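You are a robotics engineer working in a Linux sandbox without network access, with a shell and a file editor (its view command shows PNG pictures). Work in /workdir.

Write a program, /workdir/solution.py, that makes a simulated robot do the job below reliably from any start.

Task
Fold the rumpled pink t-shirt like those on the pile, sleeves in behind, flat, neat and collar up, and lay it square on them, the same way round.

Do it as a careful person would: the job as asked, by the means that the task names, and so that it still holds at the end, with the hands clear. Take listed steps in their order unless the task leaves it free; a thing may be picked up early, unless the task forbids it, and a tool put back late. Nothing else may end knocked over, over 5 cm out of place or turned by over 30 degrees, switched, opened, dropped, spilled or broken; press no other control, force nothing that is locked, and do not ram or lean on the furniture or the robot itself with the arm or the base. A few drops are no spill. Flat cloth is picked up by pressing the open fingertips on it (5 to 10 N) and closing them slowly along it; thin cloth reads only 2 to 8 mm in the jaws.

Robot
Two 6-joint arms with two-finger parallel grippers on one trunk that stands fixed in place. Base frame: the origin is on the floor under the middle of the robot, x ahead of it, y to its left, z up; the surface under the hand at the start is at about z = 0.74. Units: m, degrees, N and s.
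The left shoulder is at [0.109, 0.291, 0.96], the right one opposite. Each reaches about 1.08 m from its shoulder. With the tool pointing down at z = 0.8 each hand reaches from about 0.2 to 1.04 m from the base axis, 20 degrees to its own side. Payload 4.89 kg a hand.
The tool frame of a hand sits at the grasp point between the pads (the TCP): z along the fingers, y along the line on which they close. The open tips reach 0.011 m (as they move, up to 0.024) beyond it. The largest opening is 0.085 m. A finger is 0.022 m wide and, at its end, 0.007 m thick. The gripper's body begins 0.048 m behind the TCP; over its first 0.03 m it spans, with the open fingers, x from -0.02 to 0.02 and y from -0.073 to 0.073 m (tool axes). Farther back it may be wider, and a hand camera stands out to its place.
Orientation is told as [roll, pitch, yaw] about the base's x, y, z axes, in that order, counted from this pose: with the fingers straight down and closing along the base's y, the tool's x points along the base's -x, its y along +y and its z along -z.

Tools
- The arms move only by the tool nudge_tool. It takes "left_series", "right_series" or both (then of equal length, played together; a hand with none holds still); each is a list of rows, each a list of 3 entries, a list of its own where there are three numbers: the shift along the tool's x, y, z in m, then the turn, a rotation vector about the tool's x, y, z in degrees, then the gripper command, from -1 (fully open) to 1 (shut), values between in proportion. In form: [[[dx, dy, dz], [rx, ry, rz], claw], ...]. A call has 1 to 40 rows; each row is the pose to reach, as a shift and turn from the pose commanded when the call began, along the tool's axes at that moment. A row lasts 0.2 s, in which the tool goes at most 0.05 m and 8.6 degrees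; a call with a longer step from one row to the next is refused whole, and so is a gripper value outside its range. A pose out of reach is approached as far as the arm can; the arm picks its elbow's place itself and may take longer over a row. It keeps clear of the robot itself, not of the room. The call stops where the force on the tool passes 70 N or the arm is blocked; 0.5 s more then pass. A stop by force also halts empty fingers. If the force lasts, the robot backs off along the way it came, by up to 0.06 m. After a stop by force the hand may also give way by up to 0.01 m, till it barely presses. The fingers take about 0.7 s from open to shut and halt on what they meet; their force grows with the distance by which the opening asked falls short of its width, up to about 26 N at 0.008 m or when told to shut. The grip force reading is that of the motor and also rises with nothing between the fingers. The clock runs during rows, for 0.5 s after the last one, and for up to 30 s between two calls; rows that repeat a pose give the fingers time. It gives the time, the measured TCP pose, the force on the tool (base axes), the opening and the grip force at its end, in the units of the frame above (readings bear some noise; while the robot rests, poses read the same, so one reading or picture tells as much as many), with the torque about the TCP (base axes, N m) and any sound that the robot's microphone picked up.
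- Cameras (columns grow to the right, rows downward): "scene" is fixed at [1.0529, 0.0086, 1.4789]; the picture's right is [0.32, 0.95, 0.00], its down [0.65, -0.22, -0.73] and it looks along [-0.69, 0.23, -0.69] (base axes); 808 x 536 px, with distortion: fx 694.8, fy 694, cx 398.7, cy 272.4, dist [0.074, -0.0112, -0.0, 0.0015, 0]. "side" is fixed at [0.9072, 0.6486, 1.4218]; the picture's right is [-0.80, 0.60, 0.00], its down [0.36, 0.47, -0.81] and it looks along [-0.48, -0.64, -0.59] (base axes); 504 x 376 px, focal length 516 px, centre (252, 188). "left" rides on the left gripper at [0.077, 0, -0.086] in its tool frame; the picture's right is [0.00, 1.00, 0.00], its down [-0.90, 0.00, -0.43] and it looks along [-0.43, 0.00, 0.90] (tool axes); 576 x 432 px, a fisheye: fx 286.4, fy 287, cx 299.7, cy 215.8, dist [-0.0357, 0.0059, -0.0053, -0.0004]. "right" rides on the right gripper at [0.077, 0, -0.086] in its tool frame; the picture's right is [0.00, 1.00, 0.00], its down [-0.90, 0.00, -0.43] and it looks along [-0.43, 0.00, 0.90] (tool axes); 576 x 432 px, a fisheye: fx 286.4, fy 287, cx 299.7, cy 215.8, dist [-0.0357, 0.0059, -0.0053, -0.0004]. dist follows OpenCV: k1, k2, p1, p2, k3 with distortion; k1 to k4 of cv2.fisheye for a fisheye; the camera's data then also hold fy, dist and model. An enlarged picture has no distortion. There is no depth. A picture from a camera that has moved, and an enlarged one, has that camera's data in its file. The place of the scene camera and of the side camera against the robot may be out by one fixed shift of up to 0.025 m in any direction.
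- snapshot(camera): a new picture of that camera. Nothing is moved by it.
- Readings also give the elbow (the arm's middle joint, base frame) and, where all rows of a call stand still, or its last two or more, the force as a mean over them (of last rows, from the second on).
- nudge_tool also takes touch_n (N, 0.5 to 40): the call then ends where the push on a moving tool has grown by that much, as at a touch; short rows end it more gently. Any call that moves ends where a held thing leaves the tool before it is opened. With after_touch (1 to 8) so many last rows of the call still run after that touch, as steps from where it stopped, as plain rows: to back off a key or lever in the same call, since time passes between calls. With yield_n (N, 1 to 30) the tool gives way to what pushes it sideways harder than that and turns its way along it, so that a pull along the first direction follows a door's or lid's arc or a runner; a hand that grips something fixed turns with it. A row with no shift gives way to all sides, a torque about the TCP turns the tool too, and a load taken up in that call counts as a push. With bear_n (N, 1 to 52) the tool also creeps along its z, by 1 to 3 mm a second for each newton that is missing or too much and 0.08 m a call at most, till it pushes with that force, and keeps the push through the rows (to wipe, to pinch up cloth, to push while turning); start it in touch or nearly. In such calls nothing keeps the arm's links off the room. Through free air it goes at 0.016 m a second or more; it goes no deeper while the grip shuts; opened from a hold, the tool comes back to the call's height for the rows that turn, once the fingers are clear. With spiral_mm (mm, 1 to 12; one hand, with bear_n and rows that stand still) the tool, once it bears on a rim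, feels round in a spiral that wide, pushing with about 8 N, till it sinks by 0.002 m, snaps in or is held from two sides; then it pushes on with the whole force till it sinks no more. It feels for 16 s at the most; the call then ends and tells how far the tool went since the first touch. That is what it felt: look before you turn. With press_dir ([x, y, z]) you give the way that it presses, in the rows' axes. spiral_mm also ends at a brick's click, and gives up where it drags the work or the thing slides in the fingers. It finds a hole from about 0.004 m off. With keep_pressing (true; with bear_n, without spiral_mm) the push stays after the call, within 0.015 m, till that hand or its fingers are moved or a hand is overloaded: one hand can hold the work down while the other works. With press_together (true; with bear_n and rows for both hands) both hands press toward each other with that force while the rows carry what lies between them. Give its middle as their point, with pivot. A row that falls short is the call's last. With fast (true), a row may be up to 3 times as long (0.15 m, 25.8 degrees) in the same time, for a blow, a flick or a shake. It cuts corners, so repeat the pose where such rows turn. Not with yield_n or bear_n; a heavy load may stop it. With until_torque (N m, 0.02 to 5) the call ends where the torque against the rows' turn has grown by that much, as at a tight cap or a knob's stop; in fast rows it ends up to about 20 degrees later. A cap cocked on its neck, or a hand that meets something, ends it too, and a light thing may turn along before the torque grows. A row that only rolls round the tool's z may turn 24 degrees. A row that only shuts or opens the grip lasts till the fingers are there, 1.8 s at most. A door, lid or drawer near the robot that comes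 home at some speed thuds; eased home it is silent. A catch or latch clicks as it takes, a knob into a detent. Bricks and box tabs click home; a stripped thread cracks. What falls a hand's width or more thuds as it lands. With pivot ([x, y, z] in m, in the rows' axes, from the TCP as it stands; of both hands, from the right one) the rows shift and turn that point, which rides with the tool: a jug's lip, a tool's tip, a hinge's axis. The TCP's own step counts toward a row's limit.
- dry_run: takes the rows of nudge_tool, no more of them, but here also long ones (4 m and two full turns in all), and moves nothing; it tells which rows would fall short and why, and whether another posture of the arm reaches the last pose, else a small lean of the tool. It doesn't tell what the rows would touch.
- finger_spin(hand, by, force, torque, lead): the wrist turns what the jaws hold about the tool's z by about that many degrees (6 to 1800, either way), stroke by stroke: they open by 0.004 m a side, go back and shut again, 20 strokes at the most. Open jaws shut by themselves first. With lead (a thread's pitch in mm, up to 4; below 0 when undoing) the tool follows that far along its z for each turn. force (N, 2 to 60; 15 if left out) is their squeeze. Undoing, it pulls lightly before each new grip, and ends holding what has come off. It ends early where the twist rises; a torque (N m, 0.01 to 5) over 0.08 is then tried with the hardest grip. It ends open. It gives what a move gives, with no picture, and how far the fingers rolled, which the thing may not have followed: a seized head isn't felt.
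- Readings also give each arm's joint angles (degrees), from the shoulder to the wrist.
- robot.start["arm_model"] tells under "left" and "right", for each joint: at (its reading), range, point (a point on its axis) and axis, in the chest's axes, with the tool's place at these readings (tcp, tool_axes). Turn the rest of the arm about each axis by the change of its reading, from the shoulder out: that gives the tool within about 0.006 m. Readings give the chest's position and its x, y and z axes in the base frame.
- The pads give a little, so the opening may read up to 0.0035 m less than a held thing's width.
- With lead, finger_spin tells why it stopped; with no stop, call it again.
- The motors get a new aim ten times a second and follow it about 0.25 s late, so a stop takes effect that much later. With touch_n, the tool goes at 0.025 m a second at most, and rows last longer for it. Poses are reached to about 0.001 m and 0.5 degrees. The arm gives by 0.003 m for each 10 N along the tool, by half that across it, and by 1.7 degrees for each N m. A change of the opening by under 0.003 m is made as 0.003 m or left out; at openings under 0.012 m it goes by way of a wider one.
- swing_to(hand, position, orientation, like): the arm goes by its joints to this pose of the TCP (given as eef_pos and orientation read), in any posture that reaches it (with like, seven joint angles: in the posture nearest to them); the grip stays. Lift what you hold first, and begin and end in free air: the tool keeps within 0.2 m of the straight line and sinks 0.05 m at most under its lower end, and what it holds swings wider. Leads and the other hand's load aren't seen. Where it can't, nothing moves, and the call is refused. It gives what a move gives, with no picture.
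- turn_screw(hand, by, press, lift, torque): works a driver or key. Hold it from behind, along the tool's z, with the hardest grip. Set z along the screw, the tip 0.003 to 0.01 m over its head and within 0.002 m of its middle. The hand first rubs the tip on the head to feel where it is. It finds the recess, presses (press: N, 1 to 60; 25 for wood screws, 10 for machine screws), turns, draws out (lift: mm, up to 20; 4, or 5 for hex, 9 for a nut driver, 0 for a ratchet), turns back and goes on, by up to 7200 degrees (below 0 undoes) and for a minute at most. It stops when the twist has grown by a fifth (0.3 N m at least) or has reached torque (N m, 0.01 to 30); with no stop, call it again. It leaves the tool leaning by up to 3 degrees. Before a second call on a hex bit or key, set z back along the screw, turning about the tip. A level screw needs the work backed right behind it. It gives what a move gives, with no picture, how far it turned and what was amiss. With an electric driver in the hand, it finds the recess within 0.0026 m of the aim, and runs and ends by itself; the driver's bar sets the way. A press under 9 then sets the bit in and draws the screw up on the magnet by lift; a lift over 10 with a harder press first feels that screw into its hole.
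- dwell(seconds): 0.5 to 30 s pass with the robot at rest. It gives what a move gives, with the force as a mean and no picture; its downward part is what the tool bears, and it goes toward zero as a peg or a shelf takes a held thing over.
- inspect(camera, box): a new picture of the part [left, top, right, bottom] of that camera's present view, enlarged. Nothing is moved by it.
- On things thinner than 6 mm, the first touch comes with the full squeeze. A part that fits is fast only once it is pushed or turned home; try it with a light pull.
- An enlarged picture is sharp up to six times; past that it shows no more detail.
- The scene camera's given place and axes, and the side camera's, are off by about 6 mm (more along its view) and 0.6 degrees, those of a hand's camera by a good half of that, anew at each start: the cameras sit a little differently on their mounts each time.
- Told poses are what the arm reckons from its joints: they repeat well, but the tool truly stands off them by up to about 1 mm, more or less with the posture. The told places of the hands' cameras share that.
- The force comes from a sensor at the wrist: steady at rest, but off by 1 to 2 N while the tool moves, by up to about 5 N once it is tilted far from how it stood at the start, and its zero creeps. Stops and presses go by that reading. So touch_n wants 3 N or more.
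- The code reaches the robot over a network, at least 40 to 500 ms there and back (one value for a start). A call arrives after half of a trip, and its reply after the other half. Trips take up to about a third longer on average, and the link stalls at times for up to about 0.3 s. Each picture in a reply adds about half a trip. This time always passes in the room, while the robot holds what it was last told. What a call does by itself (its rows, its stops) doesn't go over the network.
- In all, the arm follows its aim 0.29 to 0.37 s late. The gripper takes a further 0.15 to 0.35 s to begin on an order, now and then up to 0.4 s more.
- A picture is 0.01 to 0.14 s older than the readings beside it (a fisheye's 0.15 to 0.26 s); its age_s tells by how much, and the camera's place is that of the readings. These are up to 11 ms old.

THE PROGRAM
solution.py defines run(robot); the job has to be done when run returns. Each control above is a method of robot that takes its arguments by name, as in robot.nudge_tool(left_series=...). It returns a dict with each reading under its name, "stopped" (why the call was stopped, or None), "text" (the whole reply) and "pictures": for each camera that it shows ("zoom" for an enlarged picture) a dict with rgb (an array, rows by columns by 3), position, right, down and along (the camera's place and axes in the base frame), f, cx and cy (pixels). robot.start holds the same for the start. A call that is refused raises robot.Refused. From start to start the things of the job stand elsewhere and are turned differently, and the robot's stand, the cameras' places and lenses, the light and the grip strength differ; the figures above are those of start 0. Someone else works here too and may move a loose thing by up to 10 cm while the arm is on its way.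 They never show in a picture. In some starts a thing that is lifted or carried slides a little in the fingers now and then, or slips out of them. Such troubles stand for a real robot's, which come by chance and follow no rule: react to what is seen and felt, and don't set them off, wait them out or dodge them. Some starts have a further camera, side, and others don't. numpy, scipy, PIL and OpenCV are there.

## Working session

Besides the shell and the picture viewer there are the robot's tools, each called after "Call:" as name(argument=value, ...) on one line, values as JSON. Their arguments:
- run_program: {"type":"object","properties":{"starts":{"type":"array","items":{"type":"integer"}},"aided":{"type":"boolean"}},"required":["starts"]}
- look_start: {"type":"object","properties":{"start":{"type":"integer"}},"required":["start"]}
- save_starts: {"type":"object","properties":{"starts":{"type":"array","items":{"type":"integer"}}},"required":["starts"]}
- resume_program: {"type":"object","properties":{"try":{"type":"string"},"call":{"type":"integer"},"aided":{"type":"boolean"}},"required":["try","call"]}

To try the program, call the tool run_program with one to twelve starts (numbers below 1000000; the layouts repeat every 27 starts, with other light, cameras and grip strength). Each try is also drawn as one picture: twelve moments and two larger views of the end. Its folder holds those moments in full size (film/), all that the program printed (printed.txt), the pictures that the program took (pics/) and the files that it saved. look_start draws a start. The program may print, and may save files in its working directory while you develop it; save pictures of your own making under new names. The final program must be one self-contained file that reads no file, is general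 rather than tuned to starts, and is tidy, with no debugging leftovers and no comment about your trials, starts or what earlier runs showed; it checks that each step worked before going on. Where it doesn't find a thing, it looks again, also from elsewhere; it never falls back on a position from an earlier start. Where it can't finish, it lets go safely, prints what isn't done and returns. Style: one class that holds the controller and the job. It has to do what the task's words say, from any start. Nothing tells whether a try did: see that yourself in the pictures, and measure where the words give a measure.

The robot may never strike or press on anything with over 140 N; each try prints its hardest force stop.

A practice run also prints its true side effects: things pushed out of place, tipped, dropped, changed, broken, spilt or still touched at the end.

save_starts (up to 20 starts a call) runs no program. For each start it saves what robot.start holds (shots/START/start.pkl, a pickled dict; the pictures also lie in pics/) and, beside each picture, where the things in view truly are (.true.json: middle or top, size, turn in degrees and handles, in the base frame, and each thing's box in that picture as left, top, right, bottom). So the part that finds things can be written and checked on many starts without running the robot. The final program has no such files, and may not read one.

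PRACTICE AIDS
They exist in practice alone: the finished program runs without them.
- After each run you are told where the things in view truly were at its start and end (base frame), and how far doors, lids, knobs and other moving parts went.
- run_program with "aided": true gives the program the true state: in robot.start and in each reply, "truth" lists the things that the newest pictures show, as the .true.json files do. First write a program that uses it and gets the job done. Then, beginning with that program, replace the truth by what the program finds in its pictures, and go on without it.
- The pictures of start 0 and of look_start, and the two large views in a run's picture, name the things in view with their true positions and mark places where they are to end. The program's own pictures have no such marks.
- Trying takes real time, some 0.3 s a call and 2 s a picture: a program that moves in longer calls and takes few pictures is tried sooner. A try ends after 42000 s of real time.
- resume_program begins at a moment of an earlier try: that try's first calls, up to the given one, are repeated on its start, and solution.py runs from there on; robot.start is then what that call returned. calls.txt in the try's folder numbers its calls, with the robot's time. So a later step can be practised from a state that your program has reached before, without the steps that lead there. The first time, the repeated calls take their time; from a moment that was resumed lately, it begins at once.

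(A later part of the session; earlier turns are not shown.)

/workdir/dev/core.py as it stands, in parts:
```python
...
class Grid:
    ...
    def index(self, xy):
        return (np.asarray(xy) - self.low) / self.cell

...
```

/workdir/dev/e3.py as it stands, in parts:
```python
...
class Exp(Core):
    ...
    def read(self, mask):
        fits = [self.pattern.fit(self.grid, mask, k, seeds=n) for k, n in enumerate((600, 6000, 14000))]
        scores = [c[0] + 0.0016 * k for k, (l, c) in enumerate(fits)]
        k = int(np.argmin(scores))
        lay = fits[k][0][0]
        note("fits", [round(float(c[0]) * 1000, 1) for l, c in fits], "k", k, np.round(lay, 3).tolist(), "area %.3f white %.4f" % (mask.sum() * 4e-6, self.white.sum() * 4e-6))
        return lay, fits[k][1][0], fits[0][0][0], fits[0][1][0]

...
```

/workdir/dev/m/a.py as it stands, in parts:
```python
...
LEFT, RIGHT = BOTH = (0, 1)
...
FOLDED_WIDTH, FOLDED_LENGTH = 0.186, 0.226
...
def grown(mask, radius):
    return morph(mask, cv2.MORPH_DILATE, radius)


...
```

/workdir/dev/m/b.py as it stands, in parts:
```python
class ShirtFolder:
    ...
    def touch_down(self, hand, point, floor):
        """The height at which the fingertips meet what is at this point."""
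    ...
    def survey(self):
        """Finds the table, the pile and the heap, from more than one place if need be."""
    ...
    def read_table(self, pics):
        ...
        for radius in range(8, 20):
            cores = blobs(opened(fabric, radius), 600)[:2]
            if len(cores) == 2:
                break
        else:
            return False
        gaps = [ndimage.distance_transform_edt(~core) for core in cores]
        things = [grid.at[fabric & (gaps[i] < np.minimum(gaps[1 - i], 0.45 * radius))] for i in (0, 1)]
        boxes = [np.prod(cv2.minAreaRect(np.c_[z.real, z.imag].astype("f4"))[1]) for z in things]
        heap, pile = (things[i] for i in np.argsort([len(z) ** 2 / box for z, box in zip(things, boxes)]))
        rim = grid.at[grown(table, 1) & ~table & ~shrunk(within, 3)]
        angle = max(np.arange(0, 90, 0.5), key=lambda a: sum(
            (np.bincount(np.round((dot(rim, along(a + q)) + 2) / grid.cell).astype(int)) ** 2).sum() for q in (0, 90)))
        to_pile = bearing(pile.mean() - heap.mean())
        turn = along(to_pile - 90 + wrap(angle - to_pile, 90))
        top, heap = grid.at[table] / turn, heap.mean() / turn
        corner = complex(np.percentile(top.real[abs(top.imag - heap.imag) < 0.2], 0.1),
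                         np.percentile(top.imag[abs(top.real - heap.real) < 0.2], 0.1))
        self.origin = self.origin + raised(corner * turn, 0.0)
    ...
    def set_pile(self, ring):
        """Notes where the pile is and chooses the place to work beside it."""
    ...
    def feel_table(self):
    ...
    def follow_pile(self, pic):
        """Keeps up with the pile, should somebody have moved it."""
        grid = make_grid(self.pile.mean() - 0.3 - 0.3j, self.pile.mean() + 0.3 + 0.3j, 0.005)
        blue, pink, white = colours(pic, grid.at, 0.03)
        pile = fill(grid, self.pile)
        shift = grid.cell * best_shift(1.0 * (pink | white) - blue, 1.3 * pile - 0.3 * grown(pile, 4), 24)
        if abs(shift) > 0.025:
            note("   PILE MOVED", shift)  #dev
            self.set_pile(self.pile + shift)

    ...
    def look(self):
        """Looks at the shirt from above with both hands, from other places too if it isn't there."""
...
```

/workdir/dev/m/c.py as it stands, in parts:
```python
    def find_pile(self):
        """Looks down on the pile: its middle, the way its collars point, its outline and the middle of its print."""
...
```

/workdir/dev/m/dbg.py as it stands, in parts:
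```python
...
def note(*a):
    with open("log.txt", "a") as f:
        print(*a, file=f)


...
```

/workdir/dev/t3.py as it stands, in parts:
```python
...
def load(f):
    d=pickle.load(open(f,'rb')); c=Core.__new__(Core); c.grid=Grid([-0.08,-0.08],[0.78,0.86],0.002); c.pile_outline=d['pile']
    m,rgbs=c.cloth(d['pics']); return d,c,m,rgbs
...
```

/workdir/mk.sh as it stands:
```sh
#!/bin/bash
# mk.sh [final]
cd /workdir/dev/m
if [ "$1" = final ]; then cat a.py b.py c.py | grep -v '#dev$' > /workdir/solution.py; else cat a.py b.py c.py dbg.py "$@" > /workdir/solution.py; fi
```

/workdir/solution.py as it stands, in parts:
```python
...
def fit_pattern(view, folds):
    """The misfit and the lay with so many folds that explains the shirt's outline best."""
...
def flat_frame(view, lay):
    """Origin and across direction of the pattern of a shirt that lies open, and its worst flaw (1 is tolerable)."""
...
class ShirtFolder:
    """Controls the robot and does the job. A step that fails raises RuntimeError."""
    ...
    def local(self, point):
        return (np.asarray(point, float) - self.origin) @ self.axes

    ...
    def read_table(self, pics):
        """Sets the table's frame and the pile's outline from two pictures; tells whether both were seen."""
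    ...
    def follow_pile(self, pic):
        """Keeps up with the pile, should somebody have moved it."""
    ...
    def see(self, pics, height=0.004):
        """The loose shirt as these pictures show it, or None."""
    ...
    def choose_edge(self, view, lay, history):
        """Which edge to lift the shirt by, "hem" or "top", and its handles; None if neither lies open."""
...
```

```bash
cd /workdir; cat > dev/p1.py <<'E'
import sys,os,pickle,glob,time,importlib.util,numpy as np,cv2
sp=importlib.util.spec_from_file_location('sol','/workdir/solution.py'); m=importlib.util.module_from_spec(sp); sp.loader.exec_module(m)
m.note=lambda *a:print('  ',*a)
class R: pass
os.makedirs('/tmp/p1',exist_ok=True); os.chdir('/tmp/p1')
def glob_pic(d,p):
    A,o=d['axes'],d['origin']
    return dict(p,position=A@p['position']+o,**{k:A@p[k] for k in('right','down','along')})
def loc(S,p): return dict(p,position=S.local(p['position']),**{k:np.asarray(p[k])@S.axes for k in('right','down','along')})
for n in sys.argv[1:]:
    r=R(); r.start=pickle.load(open(f'/workdir/shots/{n}/start.pkl','rb')); S=m.ShirtFolder(r)
    S.debug_view=lambda *a:None; S.debug_lay=lambda *a:None
    fs=sorted(glob.glob(f'/workdir/runs/005_start{n}/k*.pkl')); d=pickle.load(open(fs[0],'rb'))
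    print(n,'old origin',d['origin'].round(3),len(d['pics']),[ (d['axes']@p['position']+d['origin']).round(2) for p in d['pics']])
    t=time.process_time(); ok=S.read_table([loc(S,glob_pic(d,p)) for p in d['pics']]); print('  ',ok,'%.1fs'%(time.process_time()-t))
E
python3 dev/p1.py 0 1 2 3 4 6 9 13 14 16 22 25 2>&1 | cut -c1-200
```

```text
0 old origin [ 0.44  -0.184  0.74 ] 2 [array([0.54, 0.32, 1.19]), array([ 0.55, -0.09,  1.19])]
   table [1.211 0.708 0.74 ] 179.5 heap (0.596+0.212j) pile (0.646+0.557j) span 0.441 near 0.809 mid 0.221
   True 0.1s
1 old origin [ 0.496 -0.128  0.74 ] 2 [array([0.6 , 0.37, 1.19]), array([ 0.6 , -0.03,  1.19])]
   table [1.248 0.768 0.74 ] -180.0 heap (0.574+0.203j) pile (0.543+0.534j) span 0.412 near 0.848 mid 0.206
   True 0.1s
2 old origin [ 0.536 -0.328  0.74 ] 2 [array([0.64, 0.26, 1.19]), array([ 0.64, -0.14,  1.19])]
   table [ 0.54  -0.324  0.74 ] 0.0 heap (0.16+0.284j) pile (0.179+0.713j) span 0.608 near 0.012 mid 0.324
   True 0.1s
3 old origin [ 0.281 -0.326  0.74 ] 2 [array([0.48, 0.17, 1.19]), array([ 0.48, -0.23,  1.19])]
   table [1.06  0.556 0.74 ] -179.5 heap (0.582+0.264j) pile (0.631+0.475j) span 0.355 near 0.662 mid 0.177
   True 0.2s
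4 old origin [ 0.492 -0.524  0.74 ] 2 [array([0.6 , 0.08, 1.19]), array([ 0.6 , -0.32,  1.19])]
   table [ 0.496 -0.524  0.74 ] 0.0 heap (0.156+0.361j) pile (0.169+0.697j) span 0.600 near 0.012 mid 0.340
   True 0.1s
6 old origin [ 0.436 -0.328  0.74 ] 2 [array([0.54, 0.25, 1.19]), array([ 0.54, -0.15,  1.19])]
   table [ 0.442 -0.327  0.74 ] 0.5 heap (0.22+0.313j) pile (0.178+0.687j) span 0.586 near 0.012 mid 0.324
   True 0.1s
9 old origin [ 0.288 -0.324  0.74 ] 2 [array([0.48, 0.23, 1.19]), array([ 0.48, -0.17,  1.19])]
   table [ 0.291 -0.361  0.74 ] -0.5 heap (0.15+0.343j) pile (0.189+0.682j) span 0.594 near 0.107 mid 0.334
   True 0.1s
13 old origin [ 0.492 -0.228  0.74 ] 2 [array([0.6 , 0.27, 1.19]), array([ 0.6 , -0.13,  1.19])]
   table [ 0.492 -0.228  0.74 ] 0.0 heap (0.123+0.399j) pile (0.169+0.632j) span 0.536 near 0.012 mid 0.260
   True 0.1s
14 old origin [ 0.592 -0.276  0.74 ] 2 [array([0.7 , 0.25, 1.18]), array([ 0.7 , -0.15,  1.19])]
   table [ 0.596 -0.276  0.74 ] 0.0 heap (0.195+0.337j) pile (0.158+0.637j) span 0.540 near 0.012 mid 0.276
   True 0.1s
16 old origin [ 0.258 -0.086  0.74 ] 2 [array([0.65, 0.18, 1.19]), array([ 0.36, -0.1 ,  1.19])]
   table [ 0.26 -0.08  0.74] -45.0 heap (0.2+0.346j) pile (0.154+0.624j) span 0.529 near 0.012 mid 0.269
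   True 0.1s
22 old origin [ 0.192 -0.324  0.74 ] 2 [array([0.48, 0.23, 1.19]), array([ 0.48, -0.16,  1.19])]
   False 0.2s
25 old origin [ 0.296 -0.324  0.74 ] 2 [array([0.48, 0.25, 1.19]), array([ 0.48, -0.15,  1.19])]
   table [1.072 0.636 0.74 ] -180.0 heap (0.607+0.275j) pile (0.61+0.642j) span 0.516 near 0.672 mid 0.258
   True 0.1s
```

```bash
cd /workdir; ls runs/005_start0/pics | head -12; cat runs/005_start0/pics/$(ls runs/005_start0/pics | grep json | head -1) | head -c 600; head -5 runs/005_start0/calls.txt | cut -c1-200; head -5 runs/005_start0/log.txt | cut -c1-200
```

```text
000_left.json
000_left.png
000_right.json
000_right.png
000_scene.json
000_scene.png
000_side.json
000_side.png
002_left.json
002_left.png
003_right.json
003_right.png
{"position": [0.5382, 0.4893, 1.1754], "right": [-0.0018, 1.0, 0.0008], "down": [0.9031, 0.0013, 0.4293], "along": [0.4293, 0.0015, -0.9031], "f": 286.4, "cx": 299.7, "cy": 215.8, "fy": 287.0, "dist": [-0.0357, 0.0059, -0.0053, -0.0004], "model": "fisheye", "age_s": 0.18}1 3.0 s nudge_tool
2 3.1 s snapshot
3 3.4 s snapshot
4 6.0 s nudge_tool
5 6.2 s snapshot
variant 0 paired 0 collar 0 scoop 10 ideal 0.14
survey    t=3.0 real=6 | l [0.42, 0.32, 0.54] F[0.0, 0.0, -0.1] w0.0851 g0 | r [0.421, -0.239, 0.54] F[0.7, 0.1, 0.9] w0.0851 g0 
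table [ 0.44  -0.184  0.74 ] 0.0 heap [0.121 0.335] pile [0.148 0.692] span 0.596
near 0.03 mid 0.245
calib     t=6.0 real=18 | l [0.16, 0.446, 0.361] F[-0.5, 0.3, -0.3] w0.0851 g0 | r [0.159, 0.045, 0.361] F[0.8, -0.1, 0.2] w0.0851 g0 
```

```bash
cd /workdir; cat > dev/p1.py <<'E'
import sys,os,json,pickle,glob,time,importlib.util,numpy as np,cv2
sp=importlib.util.spec_from_file_location('sol','/workdir/solution.py'); m=importlib.util.module_from_spec(sp); sp.loader.exec_module(m)
m.note=lambda *a:print('  ',*a)
class R: pass
os.makedirs('/tmp/p1',exist_ok=True); os.chdir('/tmp/p1')
def rd(f):
    p=json.load(open(f+'.json')); p['rgb']=cv2.imread(f+'.png')[...,::-1].copy(); return p
def glob_pic(d,p):
    A,o=d['axes'],d['origin']
    return dict(p,position=A@p['position']+o,**{k:A@p[k] for k in('right','down','along')})
def loc(S,p): return dict(p,position=S.local(p['position']),**{k:np.asarray(p[k])@S.axes for k in('right','down','along')})
for n in sys.argv[1:]:
    r=R(); r.start=pickle.load(open(f'/workdir/shots/{n}/start.pkl','rb')); S=m.ShirtFolder(r)
    S.debug_view=lambda *a:None; S.debug_lay=lambda *a:None
    D=f'/workdir/runs/005_start{n}/'
    fs=sorted(glob.glob(D+'k*.pkl')); d=pickle.load(open(fs[0],'rb'))
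    print(n,'old origin',d['origin'].round(3))
    ok=S.read_table([loc(S,rd(D+'pics/002_left')),loc(S,rd(D+'pics/003_right'))])
    if not ok: print('NOT OK'); continue
    hist=[]
    for f in fs:
        if 'state' not in f: continue
        d=pickle.load(open(f,'rb')); pics=[loc(S,glob_pic(d,p)) for p in d['pics']]
        t=time.process_time(); S.follow_pile(pics[0]); view=S.see(pics)
        if not view: print('   no view',f); continue
        fits=[m.fit_pattern(view,k) for k in range(3 if view.area>0.055 else 0)]
        m.note=lambda *a:None
        fl=m.flat_frame(view,fits[0][1])[2] if view.area>.115 else None
        mis,lay=min(fits,key=lambda fit:fit[0]+0.0008*fit[1].size,default=(np.inf,None))
        L=[]; m.note=lambda *a:L.append(a)
        edge,h=S.choose_edge(view,lay,[]) if mis<0.012 else (None,None)
        m.note=lambda *a:print('  ',*a)
        print('   ',os.path.basename(f)[:3],'area %.3f print %d'%(view.area,len(view.print)),[round(float(f[0])*1000,1) for f in fits],'flaw',fl and round(float(fl),2),edge,L and [(p[0],float(p[1])) for p in L[0][1]],'lies',d['lies'],'%.1fs'%(time.process_time()-t))
E
export OMP_NUM_THREADS=1 OPENBLAS_NUM_THREADS=1; python3 dev/p1.py 0 1 2 3 4 6 > /tmp/p1a.txt 2>&1 & python3 dev/p1.py 9 13 14 16 22 25 > /tmp/p1b.txt 2>&1; wait; cat /tmp/p1a.txt /tmp/p1b.txt | cut -c1-170
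```

```text
0 old origin [ 0.44  -0.184  0.74 ]
   table [ 0.44  -0.184  0.74 ] 0.0 heap (0.121+0.335j) pile (0.148+0.692j) span 0.596 near 0.012 mid 0.260
    k03 area 0.031 print 0 [] flaw None None [] lies 0.21 0.2s
    k06 area 0.071 print 0 [31.7, 5.0, 3.2] flaw None hem [('hem', 0.069), ('top', 1.875)] lies 0.47 2.0s
    k07 area 0.136 print 0 [7.8, 5.4, 5.1] flaw 1.13 hem [('hem', 0.007), ('top', 0.06)] lies 0.9 1.9s
    k08 area 0.137 print 1387 [8.2, 6.9, 6.3] flaw 1.5 hem [('hem', 0.005), ('top', 0.06)] lies 0.93 1.8s
    k09 area 0.140 print 0 [6.8, 5.4, 5.2] flaw 0.97 hem [('hem', 0.005), ('top', 0.06)] lies 0.93 1.9s
1 old origin [ 0.496 -0.128  0.74 ]
   table [ 0.496 -0.128  0.74 ] 0.0 heap (0.21+0.362j) pile (0.162+0.696j) span 0.588 near 0.012 mid 0.260
    k03 area 0.033 print 0 [] flaw None None [] lies 0.21 0.2s
    k06 area 0.096 print 0 [28.4, 5.1, 5.0] flaw None top [('hem', 2.625), ('top', 0.076)] lies 0.63 2.0s
    k07 area 0.112 print 190 [25.5, 7.2, 5.2] flaw None hem [('hem', 0.007), ('top', 0.145)] lies 0.73 2.1s
    k08 area 0.112 print 365 [25.3, 8.4, 5.7] flaw None hem [('hem', 0.009), ('top', 0.143)] lies 0.72 1.9s
    k09 area 0.113 print 275 [25.1, 6.5, 5.2] flaw None hem [('hem', 0.004), ('top', 0.125)] lies 0.74 1.9s
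    k12 area 0.059 print 0 [35.1, 12.1, 5.5] flaw None top [('hem', 0.183), ('top', 0.079)] lies 0.4 2.0s
    k15 area 0.066 print 0 [34.0, 9.5, 5.5] flaw None top [('hem', 1.353), ('top', 0.094)] lies 0.44 1.9s
2 old origin [ 0.536 -0.328  0.74 ]
   table [ 0.536 -0.328  0.74 ] 0.0 heap (0.158+0.284j) pile (0.169+0.714j) span 0.612 near 0.012 mid 0.328
    k03 area 0.033 print 0 [] flaw None None [] lies 0.21 0.2s
    k06 area 0.082 print 0 [31.6, 3.9, 3.6] flaw None top [('hem', 0.134), ('top', 0.062)] lies 0.54 1.9s
    k07 area 0.113 print 907 [23.1, 7.8, 5.6] flaw None hem [('hem', 0.004), ('top', 0.088)] lies 0.75 1.9s
    k08 area 0.131 print 111 [11.8, 9.7, 6.8] flaw 2.65 top [('hem', 0.1), ('top', 0.06)] lies 0.9 2.2s
    k11 area 0.095 print 0 [28.4, 6.0, 5.3] flaw None top [('hem', 1.539), ('top', 0.061)] lies 0.63 1.9s
    k12 area 0.130 print 1414 [14.0, 6.2, 5.1] flaw 2.48 hem [('hem', 0.005), ('top', 0.061)] lies 0.84 2.0s
      PILE MOVED (0.025-0.01j)
    k13 area 0.134 print 0 [10.0, 5.4, 4.2] flaw 2.3 top [('hem', 0.123), ('top', 0.062)] lies 0.94 1.8s
3 old origin [ 0.281 -0.326  0.74 ]
   table [ 0.281 -0.326  0.74 ] -0.5 heap (0.151+0.394j) pile (0.163+0.623j) span 0.504 near 0.117 mid 0.252
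    k03 area 0.029 print 0 [] flaw None None [] lies 0.21 0.2s
    k06 area 0.078 print 0 [33.8, 6.3, 4.2] flaw None hem [('hem', 0.134), ('top', 1.124)] lies 0.52 1.9s
    k07 area 0.104 print 0 [26.9, 6.0, 5.9] flaw None hem [('hem', 0.0), ('top', 0.176)] lies 0.69 1.9s
    k08 area 0.138 print 1132 [8.3, 5.6, 5.2] flaw 1.08 hem [('hem', 0.005), ('top', 0.06)] lies 0.92 2.0s
    k09 area 0.123 print 0 [21.8, 6.7, 5.9] flaw 5.35 hem [('hem', 0.0), ('top', 0.06)] lies 0.81 1.9s
    k12 area 0.076 print 0 [32.7, 10.5, 3.8] flaw None top [('hem', 3.753), ('top', 0.101)] lies 0.5 1.9s
    k13 area 0.063 print 0 [34.4, 13.4, 4.1] flaw None top [('hem', 2.392), ('top', 0.124)] lies 0.43 1.8s
4 old origin [ 0.492 -0.524  0.74 ]
   table [ 0.492 -0.524  0.74 ] 0.0 heap (0.158+0.363j) pile (0.169+0.698j) span 0.604 near 0.012 mid 0.344
    k03 area 0.033 print 0 [] flaw None None [] lies 0.21 0.2s
    k06 area 0.080 print 0 [31.6, 3.0, 2.8] flaw None top [('hem', 0.107), ('top', 0.065)] lies 0.53 1.9s
    k07 area 0.110 print 849 [24.0, 9.1, 5.5] flaw None hem [('hem', 0.004), ('top', 0.078)] lies 0.73 2.0s
    k08 area 0.122 print 0 [17.3, 15.2, 13.5] flaw 5.4 None [] lies 0.84 1.9s
    k09 area 0.119 print 3257 [19.4, 11.9, 8.4] flaw 4.13 top [('hem', 0.173), ('top', 0.097)] lies 0.84 2.0s
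    k12 area 0.083 print 0 [32.2, 7.0, 4.4] flaw None hem [('hem', 0.018), ('top', 0.736)] lies 0.54 1.7s
    k13 area 0.082 print 0 [31.8, 7.3, 4.7] flaw None hem [('hem', 0.03), ('top', 0.72)] lies 0.54 1.9s
6 old origin [ 0.436 -0.328  0.74 ]
   table [ 0.436 -0.328  0.74 ] 0.0 heap (0.221+0.311j) pile (0.176+0.683j) span 0.584 near 0.012 mid 0.324
    k03 area 0.033 print 0 [] flaw None None [] lies 0.21 0.2s
    k06 area 0.088 print 0 [29.9, 4.3, 4.4] flaw None top [('hem', 2.295), ('top', 0.072)] lies 0.57 1.7s
    k07 area 0.129 print 702 [16.0, 6.8, 5.1] flaw 2.6 hem [('hem', 0.0), ('top', 0.061)] lies 0.83 1.6s
    k10 area 0.077 print 0 [32.8, 10.3, 4.2] flaw None top [('hem', 3.507), ('top', 0.074)] lies 0.5 1.8s
    k11 area 0.137 print 1091 [9.3, 7.6, 5.4] flaw 1.34 hem [('hem', 0.0), ('top', 0.078)] lies 0.89 1.5s
    k12 area 0.125 print 0 [20.0, 16.8, 16.1] flaw 5.38 None [] lies 0.92 1.5s
    k13 area 0.131 print 0 [14.5, 12.5, 12.1] flaw 5.39 None [] lies 0.92 1.6s
9 old origin [ 0.288 -0.324  0.74 ]
   table [ 0.288 -0.324  0.74 ] 0.0 heap (0.151+0.302j) pile (0.179+0.649j) span 0.556 near 0.112 mid 0.296
    k03 area 0.032 print 0 [] flaw None None [] lies 0.21 0.2s
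    k06 area 0.080 print 0 [32.0, 5.4, 5.0] flaw None top [('hem', 0.2), ('top', 0.068)] lies 0.53 2.0s
    k07 area 0.090 print 0 [31.1, 13.2, 5.2] flaw None top [('hem', 0.191), ('top', 0.076)] lies 0.59 1.9s
    k08 area 0.097 print 0 [29.5, 13.2, 4.9] flaw None top [('hem', 0.151), ('top', 0.069)] lies 0.64 1.8s
    k09 area 0.096 print 0 [29.6, 15.3, 4.6] flaw None top [('hem', 0.125), ('top', 0.12)] lies 0.61 2.0s
    k10 area 0.113 print 0 [24.2, 7.1, 5.8] flaw None hem [('hem', 0.0), ('top', 0.133)] lies 0.74 2.0s
    k11 area 0.118 print 0 [23.4, 10.4, 7.0] flaw 5.41 hem [('hem', 0.0), ('top', 0.07)] lies 0.76 1.8s
13 old origin [ 0.492 -0.228  0.74 ]
   table [ 0.492 -0.228  0.74 ] 0.0 heap (0.126+0.397j) pile (0.165+0.63j) span 0.532 near 0.012 mid 0.260
    k03 area 0.031 print 0 [] flaw None None [] lies 0.21 0.2s
    k06 area 0.081 print 0 [31.3, 3.5, 3.1] flaw None top [('hem', 1.432), ('top', 0.076)] lies 0.54 1.9s
    k07 area 0.093 print 216 [29.9, 15.1, 4.0] flaw None hem [('hem', 0.143), ('top', 0.211)] lies 0.61 1.9s
    k08 area 0.111 print 907 [23.7, 8.5, 6.7] flaw None hem [('hem', 0.001), ('top', 0.086)] lies 0.73 2.1s
    k09 area 0.127 print 0 [15.9, 8.1, 7.1] flaw 3.86 hem [('hem', 0.018), ('top', 0.061)] lies 0.86 1.8s
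    k10 area 0.133 print 0 [16.0, 8.1, 7.6] flaw 2.78 hem [('hem', 0.004), ('top', 0.061)] lies 0.86 1.8s
    k13 area 0.056 print 0 [36.4, 17.0, 4.4] flaw None top [('hem', 1.953), ('top', 0.201)] lies 0.38 1.8s
14 old origin [ 0.592 -0.276  0.74 ]
   table [ 0.592 -0.276  0.74 ] 0.0 heap (0.178+0.345j) pile (0.149+0.637j) span 0.544 near 0.012 mid 0.276
    k03 area 0.032 print 0 [] flaw None None [] lies 0.21 0.1s
    k06 area 0.079 print 0 [33.2, 2.8, 2.8] flaw None hem [('hem', 0.006), ('top', 0.092)] lies 0.55 2.3s
    k07 area 0.116 print 789 [15.7, 11.2, 6.6] flaw 1.8 top [('hem', 0.099), ('top', 0.072)] lies 0.79 2.1s
    k08 area 0.100 print 0 [21.2, 10.2, 8.8] flaw None hem [('hem', 0.007), ('top', 0.129)] lies 0.91 1.9s
    k11 area 0.105 print 0 [27.2, 4.8, 4.7] flaw None hem [('hem', 0.0), ('top', 0.197)] lies 0.72 1.9s
    k12 area 0.120 print 0 [14.8, 9.0, 6.3] flaw 1.7 top [('hem', 0.226), ('top', 0.065)] lies 0.82 1.8s
      PILE MOVED (0.08-0.12j)
    k13 area 0.077 print 0 [32.4, 9.2, 3.6] flaw None top [('hem', 3.781), ('top', 0.066)] lies 0.96 2.0s
16 old origin [ 0.258 -0.086  0.74 ]
   table [ 0.258 -0.086  0.74 ] -45.0 heap (0.195+0.348j) pile (0.146+0.626j) span 0.526 near 0.012 mid 0.266
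    k03 area 0.032 print 0 [] flaw None None [] lies 0.21 0.2s
    k05 area 0.037 print 0 [] flaw None None [] lies 0.24 0.2s
    k07 area 0.038 print 0 [] flaw None None [] lies 0.25 0.2s
    k09 area 0.043 print 0 [] flaw None None [] lies 0.29 0.1s
    k10 area 0.043 print 0 [] flaw None None [] lies 0.29 0.2s
    k11 area 0.043 print 0 [] flaw None None [] lies 0.29 0.2s
    k12 area 0.043 print 0 [] flaw None None [] lies 0.29 0.1s
22 old origin [ 0.192 -0.324  0.74 ]
   table [ 0.192 -0.324  0.74 ] 0.0 heap (0.132+0.404j) pile (0.144+0.664j) span 0.564 near 0.208 mid 0.304
    k03 area 0.027 print 0 [] flaw None None [] lies 0.21 0.2s
    k06 area 0.060 print 0 [34.1, 10.3, 4.3] flaw None hem [('hem', 0.035), ('top', 1.993)] lies 0.41 2.0s
    k09 area 0.062 print 0 [34.9, 14.7, 4.4] flaw None top [('hem', 2.243), ('top', 0.301)] lies 0.42 2.2s
    k10 area 0.062 print 0 [35.5, 20.9, 4.8] flaw None top [('hem', 2.283), ('top', 0.265)] lies 0.42 1.8s
    k11 area 0.114 print 463 [24.9, 5.5, 5.2] flaw None hem [('hem', 0.0), ('top', 0.13)] lies 0.75 1.8s
    k12 area 0.117 print 218 [24.4, 6.4, 6.2] flaw 5.38 hem [('hem', 0.0), ('top', 0.13)] lies 0.77 1.9s
    k13 area 0.119 print 428 [24.1, 6.1, 6.1] flaw 5.37 hem [('hem', 0.0), ('top', 0.135)] lies 0.78 1.8s
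25 old origin [ 0.296 -0.324  0.74 ]
   table [ 0.296 -0.324  0.74 ] 0.0 heap (0.167+0.316j) pile (0.135+0.703j) span 0.604 near 0.104 mid 0.324
    k03 area 0.032 print 0 [] flaw None None [] lies 0.21 0.2s
    k06 area 0.073 print 0 [32.7, 5.6, 4.5] flaw None hem [('hem', 0.001), ('top', 0.087)] lies 0.49 1.9s
    k07 area 0.111 print 0 [18.7, 12.9, 6.0] flaw None hem [('hem', 0.0), ('top', 0.078)] lies 0.73 1.8s
    k08 area 0.108 print 0 [22.2, 11.4, 8.1] flaw None hem [('hem', 0.0), ('top', 0.077)] lies 0.71 1.9s
    k11 area 0.060 print 0 [35.6, 15.0, 5.7] flaw None top [('hem', 3.286), ('top', 0.181)] lies 0.4 1.8s
    k14 area 0.095 print 0 [29.9, 8.6, 5.5] flaw None top [('hem', 2.415), ('top', 0.064)] lies 0.62 1.6s
    k15 area 0.110 print 464 [24.5, 4.8, 3.7] flaw None hem [('hem', 0.0), ('top', 0.165)] lies 0.71 1.9s
```

```bash
cd /workdir; for d in runs/003_* runs/004_* runs/005_*; do echo -n "$d "; grep -o 't=[0-9.]* real=[0-9]*' $d/log.txt | tail -1; done; grep -o '^[a-z_]* *t=[0-9.]* real=[0-9]*' runs/005_start0/log.txt | awk '{split($2,a,"=");split($3,b,"="); printf "%s %.1f %d (%.0f/s); ", $1,a[2]-t,b[2]-r,(b[2]-r)/(a[2]-t); t=a[2]; r=b[2]}'
```

```text
runs/003_start0 runs/004_start0 runs/004_start2 runs/004_start22 runs/004_start25 runs/004_start3 runs/004_start5 runs/005_start0 t=202.2 real=5034
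runs/005_start1 t=240.5 real=7876
runs/005_start13 t=216.1 real=7365
runs/005_start14 t=195.6 real=6825
runs/005_start16 t=100.9 real=1510
runs/005_start2 t=194.0 real=5557
runs/005_start22 t=230.4 real=7793
runs/005_start25 t=231.2 real=7872
runs/005_start3 t=241.4 real=7412
runs/005_start4 t=201.6 real=5581
runs/005_start6 t=218.1 real=7580
runs/005_start9 t=207.7 real=6332
survey 3.0 6 (2/s); calib 3.0 12 (4/s); calib 2.1 9 (4/s); calib 2.1 8 (4/s); feel 4.0 13 (3/s); feel 2.1 6 (3/s); feel 2.2 4 (2/s); feel 2.6 6 (2/s); feel 2.1 6 (3/s); feel 2.3 5 (2/s); look 1.5 3 (2/s); pinch 6.7 143 (21/s); string 5.1 269 (53/s); pinch 4.2 177 (42/s); string 5.5 168 (31/s); pinch 3.7 163 (44/s); raise 3.2 142 (44/s); taut 2.2 148 (67/s); lay 3.7 364 (98/s); look 6.8 136 (20/s); pinch 7.2 79 (11/s); raise 3.0 88 (29/s); taut 2.5 68 (27/s); lay 4.1 110 (27/s); look 6.7 85 (13/s); pinch 7.7 224 (29/s); raise 3.5 134 (38/s); taut 2.6 69 (27/s); lay 3.9 117 (30/s); look 3.8 50 (13/s); pinch 4.0 14 (4/s); drop 1.2 3 (2/s); look 3.0 8 (3/s); pinch 6.4 133 (21/s); side 4.3 271 (63/s); aside 4.4 172 (39/s); side 2.8 166 (59/s); look 6.8 136 (20/s); pinch 5.6 55 (10/s); side 2.0 22 (11/s); aside 3.7 60 (16/s); side 2.1 22 (10/s); look 5.2 61 (12/s); pinch 5.3 115 (22/s); half 4.2 239 (57/s); look 5.0 123 (25/s); pile 2.4 8 (3/s); t=183.0 4243.5 -4420 (-1/s); pinch -4237.3 4512 (-1/s); carry 4.1 208 (51/s); place 3.6 232 (64/s); t=199.5 4830.6 -4952 (-1/s); pile -4823.8 5034 (-1/s); grep: runs/003_start0/log.txt: No such file or directory
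grep: runs/004_start0/log.txt: No such file or directory
grep: runs/004_start2/log.txt: No such file or directory
grep: runs/004_start22/log.txt: No such file or directory
grep: runs/004_start25/log.txt: No such file or directory
grep: runs/004_start3/log.txt: No such file or directory
grep: runs/004_start5/log.txt: No such file or directory
```

```bash
cd /workdir; cat dev/mont.py; python3 dev/mont.py 330 'k13_state.jpg,k12_state.jpg' runs/005_start14 runs/005_start2
```

```text
import sys,glob,cv2,numpy as np
def mont(rows,out,H=330):
    R=[]
    for files in rows:
        ims=[]
        for f in files:
            im=cv2.imread(f) if isinstance(f,str) else f
            im=cv2.resize(im,(int(im.shape[1]*H/im.shape[0]),H),interpolation=cv2.INTER_AREA)
            if isinstance(f,str): cv2.putText(im,f.split('_start')[-1][-26:],(2,12),0,.42,(0,255,255))
            ims.append(im)
        if ims: R.append(np.hstack(ims))
    W=max(r.shape[1] for r in R)
    cv2.imwrite(out,np.vstack([np.pad(r,((0,0),(0,W-r.shape[1]),(0,0))) for r in R]))
if __name__=='__main__':
    H=int(sys.argv[1]); pat=sys.argv[2].split(',')
    mont([[f for p in pat for f in sorted(glob.glob(d+'/'+p))] for d in sys.argv[3:]],'/workdir/pics/a.png',H)
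```

View /workdir/pics/a.png

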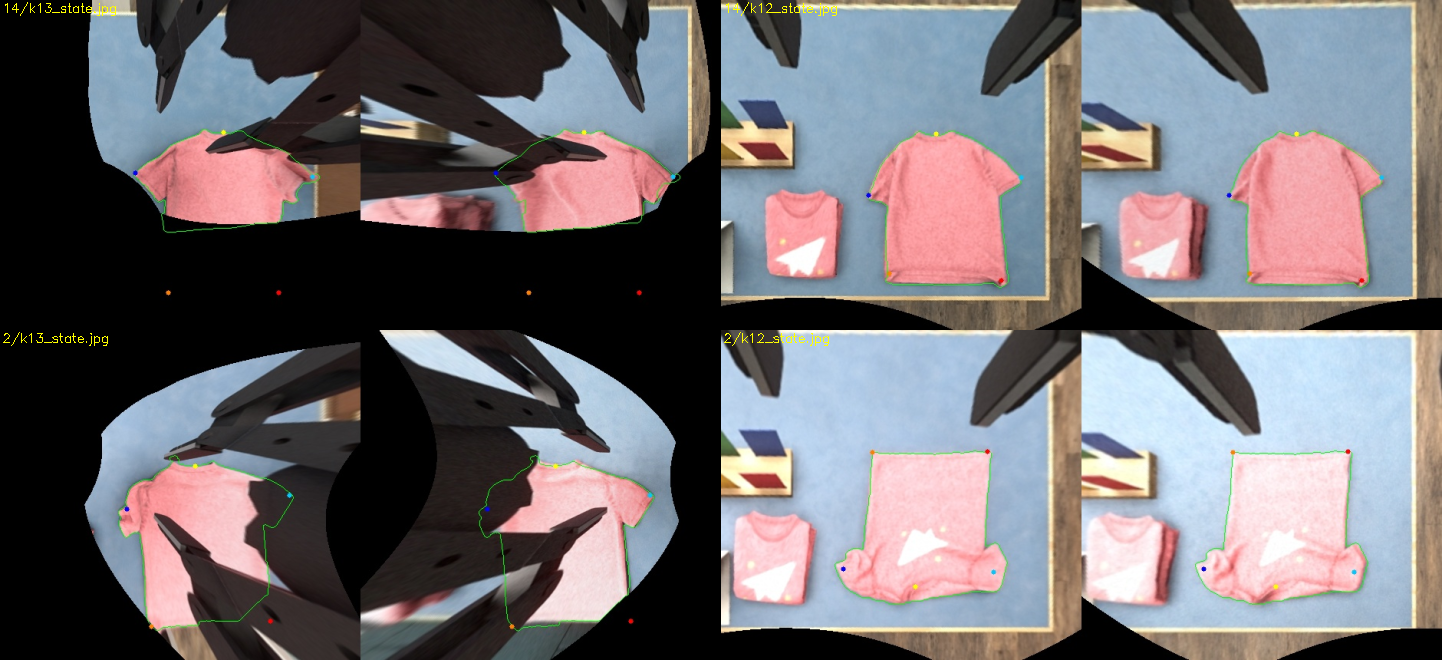

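```bash
cd /workdir; python3 - <<'E'
p='dev/m/b.py'; s=open(p).read()
s=s.replace("        if abs(shift) > 0.025:\n","        if abs(shift) > 0.02 and blue[pile].mean() > 0.04:\n")
old=s[s.index("        boxes = [np.prod"):s.index("        rim = grid.at[grown(table, 1)")]
new='''        sizes = [np.sort(cv2.minAreaRect(np.c_[z.real, z.imag].astype("f4"))[1]) + grid.cell for z in things]
        unlike = [abs(size / [FOLDED_WIDTH + 0.01, FOLDED_LENGTH + 0.005] - 1).max() + 1 - len(z) * grid.cell ** 2 / size.prod()
                  for z, size in zip(things, sizes)]
        note("unlike", np.round(unlike, 2), np.round(sizes, 3).tolist())  #dev
        if min(unlike) > 0.25:
            return False
        pile, heap = (things[i] for i in np.argsort(unlike))
'''
s=s.replace(old,new)
open(p,'w').write(s)
E
cat > dev/m/x_survey.py <<'E'


def run(robot):
    S = ShirtFolder(robot)
    note("wall", time.time())
    try:
        S.survey(); S.feel_table(); S.look(); p = S.find_pile(); S.set_pile(p.ring)
        note("top", S.touch_down(LEFT, p.middle, 0.05)); S.look()
    except Exception:
        note(traceback.format_exc())
    note("wall", time.time())
E
./mk.sh x_survey.py; sed -i "s/^    hist=\[\]/    if os.environ.get('Q'): continue/" dev/p1.py; Q=1 python3 dev/p1.py 0 1 2 3 4 6 9 13 14 16 22 25 | grep unlike
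```

```text
   unlike [0.12 0.35] [[0.2, 0.228], [0.172, 0.216]]
   unlike [0.22 0.26] [[0.212, 0.242], [0.187, 0.232]]
   unlike [0.17 0.28] [[0.202, 0.241], [0.181, 0.231]]
   unlike [0.26 0.36] [[0.216, 0.22], [0.168, 0.216]]
   unlike [0.12 0.3 ] [[0.192, 0.236], [0.173, 0.232]]
   unlike [0.14 0.32] [[0.198, 0.234], [0.178, 0.235]]
   unlike [0.14 0.35] [[0.193, 0.232], [0.171, 0.237]]
   unlike [0.13 0.34] [[0.2, 0.232], [0.179, 0.232]]
   unlike [0.15 0.42] [[0.188, 0.232], [0.173, 0.219]]
   unlike [0.2  0.35] [[0.21, 0.233], [0.174, 0.227]]
   unlike [0.13 0.39] [[0.2, 0.224], [0.169, 0.232]]
   unlike [0.12 0.34] [[0.2, 0.228], [0.174, 0.234]]
```

```bash
cd /workdir; python3 - <<'E'
p='dev/m/b.py'; s=open(p).read()
old=s[s.index("        sizes = [np.sort"):s.index("        rim = grid.at[grown(table, 1)")]
new='''        # The pile is the larger and the squarer of the two.
        bulk = [(len(z) * grid.cell ** 2) ** 2 / np.prod(cv2.minAreaRect(np.c_[z.real, z.imag].astype("f4"))[1])
                for z in things]
        note("bulk", np.round(bulk, 3))  #dev
        if max(bulk) < 0.8 * FOLDED_WIDTH * FOLDED_LENGTH:
            return False
        heap, pile = (things[i] for i in np.argsort(bulk))
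'''
s=s.replace(old,new)
open(p,'w').write(s)
E
./mk.sh x_survey.py; Q=1 python3 dev/p1.py 0 1 2 3 4 6 9 13 14 16 22 25 | grep bulk | tr '\n' ' '
```

```text
   bulk [0.038 0.023]    bulk [0.04  0.028]    bulk [0.038 0.028]    bulk [0.035 0.023]    bulk [0.038 0.028]    bulk [0.037 0.026]    bulk [0.036 0.025]    bulk [0.038 0.024]    bulk [0.036 0.019]    bulk [0.039 0.024]    bulk [0.037 0.023]    bulk [0.038 0.025] 
```

Call:
run_program(starts=[5,7,8,10,11,12,15,17,18,19,20,21], aided=true)

```text
start 5: the program ran to its end; ended at 35 s after 22 calls; force stops 0; side effects: none; picture: runs/008_start5/film.png
truly, at the start (base frame, m): pink t-shirt middle [0.425, -0.061, 0.77], its own corners (two of the hem, then the upper outer ends) [[0.392, -0.044, 0.741], [0.41, 0.012, 0.742], [0.386, -0.023, 0.763], [0.459, -0.066, 0.741]], the middle of its top edge [0.467, -0.003, 0.743], 21% lying open; moon pane middle [0.683, 0.347, 0.798], turned 90.0 degrees; star pane middle [0.597, 0.347, 0.798], turned 90.0 degrees; pane rack middle [0.64, 0.405, 0.751], turned 90.0 degrees; tree pane middle [0.683, 0.463, 0.798], turned 90.0 degrees; house pane middle [0.597, 0.463, 0.798], turned 90.0 degrees; folded pink t-shirt middle [0.381, 0.322, 0.771], turned -89.0 degrees; folded pink t-shirt middle [0.38, 0.314, 0.75], turned -92.0 degrees
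truly, at the end (base frame, m): pink t-shirt middle [0.425, -0.061, 0.77], its own corners (two of the hem, then the upper outer ends) [[0.392, -0.044, 0.741], [0.41, 0.012, 0.742], [0.386, -0.023, 0.763], [0.459, -0.066, 0.741]], the middle of its top edge [0.467, -0.003, 0.743], 21% lying open; moon pane middle [0.683, 0.347, 0.798], turned 90.0 degrees; star pane middle [0.597, 0.347, 0.798], turned 90.0 degrees

start 7: the program ran to its end; ended at 37 s after 22 calls; force stops 0; side effects: none; picture: runs/008_start7/film.png
truly, at the start (base frame, m): pink t-shirt middle [0.676, 0.039, 0.77], its own corners (two of the hem, then the upper outer ends) [[0.649, 0.063, 0.741], [0.681, 0.113, 0.742], [0.649, 0.086, 0.763], [0.707, 0.025, 0.741]], the middle of its top edge [0.732, 0.084, 0.743], 21% lying open; folded pink t-shirt middle [0.628, 0.336, 0.771], turned -88.0 degrees; star pane middle [0.797, 0.447, 0.798], turned 90.0 degrees; folded pink t-shirt middle [0.627, 0.328, 0.75], turned -91.0 degrees; house pane middle [0.797, 0.563, 0.798], turned 90.0 degrees; moon pane middle [0.883, 0.447, 0.798], turned 90.0 degrees; pane rack middle [0.84, 0.505, 0.751], turned 90.0 degrees; tree pane middle [0.883, 0.563, 0.798], turned 90.0 degrees; leaflet middle [0.546, 0.77, 0.873], turned 90.0 degrees
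truly, at the end (base frame, m): pink t-shirt middle [0.676, 0.039, 0.77], its own corners (two of the hem, then the upper outer ends) [[0.649, 0.063, 0.741], [0.681, 0.113, 0.742], [0.649, 0.086, 0.763], [0.707, 0.025, 0.741]], the middle of its top edge [0.732, 0.084, 0.743], 21% lying open

start 8: the program ran to its end; ended at 30 s after 22 calls; force stops 0; side effects: none; picture: runs/008_start8/film.png
truly, at the start (base frame, m): pink t-shirt middle [0.604, 0.138, 0.77], its own corners (two of the hem, then the upper outer ends) [[0.568, 0.135, 0.741], [0.552, 0.191, 0.742], [0.55, 0.15, 0.763], [0.635, 0.152, 0.741]], the middle of its top edge [0.608, 0.21, 0.742], 21% lying open; folded pink t-shirt middle [0.62, 0.515, 0.771], turned -88.0 degrees; folded pink t-shirt middle [0.619, 0.508, 0.75], turned -90.0 degrees; star pane middle [0.797, 0.547, 0.798], turned 90.0 degrees; house pane middle [0.797, 0.663, 0.798], turned 90.0 degrees; moon pane middle [0.883, 0.547, 0.798], turned 90.0 degrees; pane rack middle [0.84, 0.605, 0.751], turned 90.0 degrees; tree pane middle [0.883, 0.663, 0.798], turned 90.0 degrees; leaflet middle [0.546, 0.87, 0.873], turned 90.0 degrees
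truly, at the end (base frame, m): pink t-shirt middle [0.604, 0.138, 0.77], its own corners (two of the hem, then the upper outer ends) [[0.568, 0.135, 0.741], [0.552, 0.191, 0.742], [0.55, 0.15, 0.763], [0.635, 0.152, 0.741]], the middle of its top edge [0.608, 0.21, 0.742], 21% lying open

start 10: the program ran to its end; ended at 30 s after 22 calls; force stops 0; side effects: none; picture: runs/008_start10/film.png
truly, at the start (base frame, m): pink t-shirt middle [0.751, 0.152, 0.77], its own corners (two of the hem, then the upper outer ends) [[0.715, 0.159, 0.741], [0.716, 0.218, 0.742], [0.702, 0.178, 0.763], [0.784, 0.157, 0.741]], the middle of its top edge [0.775, 0.22, 0.743], 21% lying open; folded pink t-shirt middle [0.728, 0.432, 0.771], turned -89.0 degrees; folded pink t-shirt middle [0.727, 0.424, 0.75], turned -92.0 degrees
truly, at the end (base frame, m): pink t-shirt middle [0.751, 0.152, 0.77], its own corners (two of the hem, then the upper outer ends) [[0.715, 0.159, 0.741], [0.716, 0.218, 0.742], [0.702, 0.178, 0.763], [0.784, 0.157, 0.741]], the middle of its top edge [0.775, 0.22, 0.743], 21% lying open

start 11: the program ran to its end; ended at 32 s after 22 calls; force stops 0; side effects: none; picture: runs/008_start11/film.png
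truly, at the start (base frame, m): pink t-shirt middle [0.425, -0.154, 0.77], its own corners (two of the hem, then the upper outer ends) [[0.398, -0.129, 0.741], [0.43, -0.08, 0.742], [0.398, -0.106, 0.763], [0.456, -0.168, 0.741]], the middle of its top edge [0.481, -0.11, 0.743], 21% lying open; star pane middle [0.597, 0.247, 0.798], turned 90.0 degrees; moon pane middle [0.683, 0.247, 0.798], turned 90.0 degrees; folded pink t-shirt middle [0.405, 0.195, 0.771], turned -75.0 degrees; folded pink t-shirt middle [0.407, 0.193, 0.75], turned -77.0 degrees; pane rack middle [0.64, 0.305, 0.751], turned 90.0 degrees; house pane middle [0.597, 0.363, 0.798], turned 90.0 degrees; tree pane middle [0.683, 0.363, 0.798], turned 90.0 degrees
truly, at the end (base frame, m): pink t-shirt middle [0.425, -0.154, 0.77], its own corners (two of the hem, then the upper outer ends) [[0.398, -0.129, 0.741], [0.43, -0.08, 0.742], [0.398, -0.106, 0.763], [0.456, -0.168, 0.741]], the middle of its top edge [0.481, -0.11, 0.743], 21% lying open

start 12: the program ran to its end; ended at 32 s after 22 calls; force stops 0; side effects: none; picture: runs/008_start12/film.png
truly, at the start (base frame, m): pink t-shirt middle [0.602, 0.146, 0.77], its own corners (two of the hem, then the upper outer ends) [[0.566, 0.144, 0.741], [0.553, 0.201, 0.742], [0.549, 0.16, 0.763], [0.634, 0.159, 0.741]], the middle of its top edge [0.61, 0.218, 0.742], 21% lying open; folded pink t-shirt middle [0.615, 0.458, 0.771], turned -75.0 degrees; folded pink t-shirt middle [0.617, 0.456, 0.75], turned -78.0 degrees
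truly, at the end (base frame, m): pink t-shirt middle [0.602, 0.146, 0.77], its own corners (two of the hem, then the upper outer ends) [[0.566, 0.144, 0.741], [0.553, 0.201, 0.742], [0.549, 0.16, 0.763], [0.634, 0.159, 0.741]], the middle of its top edge [0.61, 0.218, 0.742], 21% lying open

start 15: the program ran to its end; ended at 35 s after 22 calls; force stops 0; side effects: none; picture: runs/008_start15/film.png
truly, at the start (base frame, m): pink t-shirt middle [0.709, 0.122, 0.77], its own corners (two of the hem, then the upper outer ends) [[0.674, 0.129, 0.741], [0.675, 0.188, 0.742], [0.661, 0.148, 0.763], [0.743, 0.127, 0.741]], the middle of its top edge [0.734, 0.189, 0.743], 21% lying open; folded pink t-shirt middle [0.742, 0.463, 0.771], turned -95.0 degrees; folded pink t-shirt middle [0.74, 0.45, 0.75], turned -97.0 degrees
truly, at the end (base frame, m): pink t-shirt middle [0.709, 0.122, 0.77], its own corners (two of the hem, then the upper outer ends) [[0.674, 0.129, 0.741], [0.675, 0.188, 0.742], [0.661, 0.148, 0.763], [0.743, 0.127, 0.741]], the middle of its top edge [0.734, 0.189, 0.743], 21% lying open

start 17: the program ran to its end; ended at 37 s after 22 calls; force stops 0; side effects: none; picture: runs/008_start17/film.png
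truly, at the start (base frame, m): pink t-shirt middle [0.634, -0.103, 0.77], its own corners (two of the hem, then the upper outer ends) [[0.598, -0.106, 0.741], [0.582, -0.05, 0.742], [0.58, -0.091, 0.763], [0.665, -0.089, 0.741]], the middle of its top edge [0.639, -0.031, 0.743], 21% lying open; folded pink t-shirt middle [0.657, 0.19, 0.771], turned -96.0 degrees; folded pink t-shirt middle [0.655, 0.177, 0.75], turned -99.0 degrees; star pane middle [0.847, 0.297, 0.798], turned 90.0 degrees; house pane middle [0.847, 0.413, 0.798], turned 90.0 degrees; moon pane middle [0.933, 0.297, 0.798], turned 90.0 degrees; pane rack middle [0.89, 0.355, 0.751], turned 90.0 degrees; tree pane middle [0.933, 0.413, 0.798], turned 90.0 degrees
truly, at the end (base frame, m): pink t-shirt middle [0.634, -0.103, 0.77], its own corners (two of the hem, then the upper outer ends) [[0.598, -0.106, 0.741], [0.582, -0.05, 0.742], [0.58, -0.091, 0.763], [0.665, -0.089, 0.741]], the middle of its top edge [0.639, -0.031, 0.743], 21% lying open

start 18: the program ran to its end; ended at 29 s after 22 calls; force stops 0; side effects: none; picture: runs/008_start18/film.png
truly, at the start (base frame, m): pink t-shirt middle [0.466, -0.105, 0.77], its own corners (two of the hem, then the upper outer ends) [[0.433, -0.089, 0.741], [0.449, -0.033, 0.742], [0.427, -0.067, 0.763], [0.5, -0.108, 0.741]], the middle of its top edge [0.507, -0.045, 0.743], 21% lying open; star pane middle [0.597, 0.247, 0.798], turned 90.0 degrees; moon pane middle [0.683, 0.247, 0.798], turned 90.0 degrees; folded pink t-shirt middle [0.425, 0.221, 0.771], turned -84.0 degrees; folded pink t-shirt middle [0.427, 0.216, 0.75], turned -87.0 degrees; pane rack middle [0.64, 0.305, 0.751], turned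 90.0 degrees; house pane middle [0.597, 0.363, 0.798], turned 90.0 degrees
truly, at the end (base frame, m): pink t-shirt middle [0.466, -0.105, 0.77], its own corners (two of the hem, then the upper outer ends) [[0.433, -0.089, 0.741], [0.449, -0.033, 0.742], [0.427, -0.067, 0.763], [0.5, -0.108, 0.741]], the middle of its top edge [0.507, -0.045, 0.743], 21% lying open; moon pane middle [0.683, 0.247, 0.798], turned 90.0 degrees; star pane middle [0.597, 0.247, 0.798], turned 90.0 degrees

start 19: the program ran to its end; ended at 34 s after 22 calls; force stops 0; side effects: none; picture: runs/008_start19/film.png
truly, at the start (base frame, m): pink t-shirt middle [0.637, 0.212, 0.77], its own corners (two of the hem, then the upper outer ends) [[0.602, 0.223, 0.741], [0.61, 0.281, 0.742], [0.592, 0.243, 0.763], [0.671, 0.212, 0.741]], the middle of its top edge [0.669, 0.276, 0.743], 21% lying open; folded pink t-shirt middle [0.652, 0.492, 0.771], turned -87.0 degrees; folded pink t-shirt middle [0.653, 0.485, 0.75], turned -89.0 degrees
truly, at the end (base frame, m): pink t-shirt middle [0.637, 0.212, 0.77], its own corners (two of the hem, then the upper outer ends) [[0.602, 0.223, 0.741], [0.61, 0.281, 0.742], [0.592, 0.243, 0.763], [0.671, 0.212, 0.741]], the middle of its top edge [0.669, 0.276, 0.743], 21% lying open

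start 20: the program ran to its end; ended at 39 s after 22 calls; force stops 0; side effects: none; picture: runs/008_start20/film.png
truly, at the start (base frame, m): pink t-shirt middle [0.605, 0.137, 0.77], its own corners (two of the hem, then the upper outer ends) [[0.575, 0.158, 0.741], [0.601, 0.211, 0.742], [0.572, 0.181, 0.763], [0.638, 0.128, 0.741]], the middle of its top edge [0.655, 0.188, 0.743], 21% lying open; folded pink t-shirt middle [0.632, 0.52, 0.771], turned -94.0 degrees; folded pink t-shirt middle [0.63, 0.509, 0.75], turned -96.0 degrees; star pane middle [0.797, 0.547, 0.798], turned 90.0 degrees; house pane middle [0.797, 0.663, 0.798], turned 90.0 degrees
truly, at the end (base frame, m): pink t-shirt middle [0.605, 0.137, 0.77], its own corners (two of the hem, then the upper outer ends) [[0.575, 0.158, 0.741], [0.601, 0.211, 0.742], [0.572, 0.181, 0.763], [0.638, 0.128, 0.741]], the middle of its top edge [0.655, 0.188, 0.743], 21% lying open

start 21: the program ran to its end; ended at 28 s after 22 calls; force stops 0; side effects: none; picture: runs/008_start21/film.png
truly, at the start (base frame, m): pink t-shirt middle [0.684, 0.192, 0.77], its own corners (two of the hem, then the upper outer ends) [[0.652, 0.209, 0.741], [0.671, 0.265, 0.742], [0.646, 0.231, 0.763], [0.718, 0.186, 0.741]], the middle of its top edge [0.728, 0.249, 0.742], 21% lying open; folded pink t-shirt middle [0.728, 0.44, 0.771], turned -84.0 degrees; folded pink t-shirt middle [0.73, 0.435, 0.75], turned -87.0 degrees
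truly, at the end (base frame, m): pink t-shirt middle [0.684, 0.192, 0.77], its own corners (two of the hem, then the upper outer ends) [[0.652, 0.209, 0.741], [0.671, 0.265, 0.742], [0.646, 0.231, 0.763], [0.718, 0.186, 0.741]], the middle of its top edge [0.728, 0.249, 0.742], 21% lying open
```

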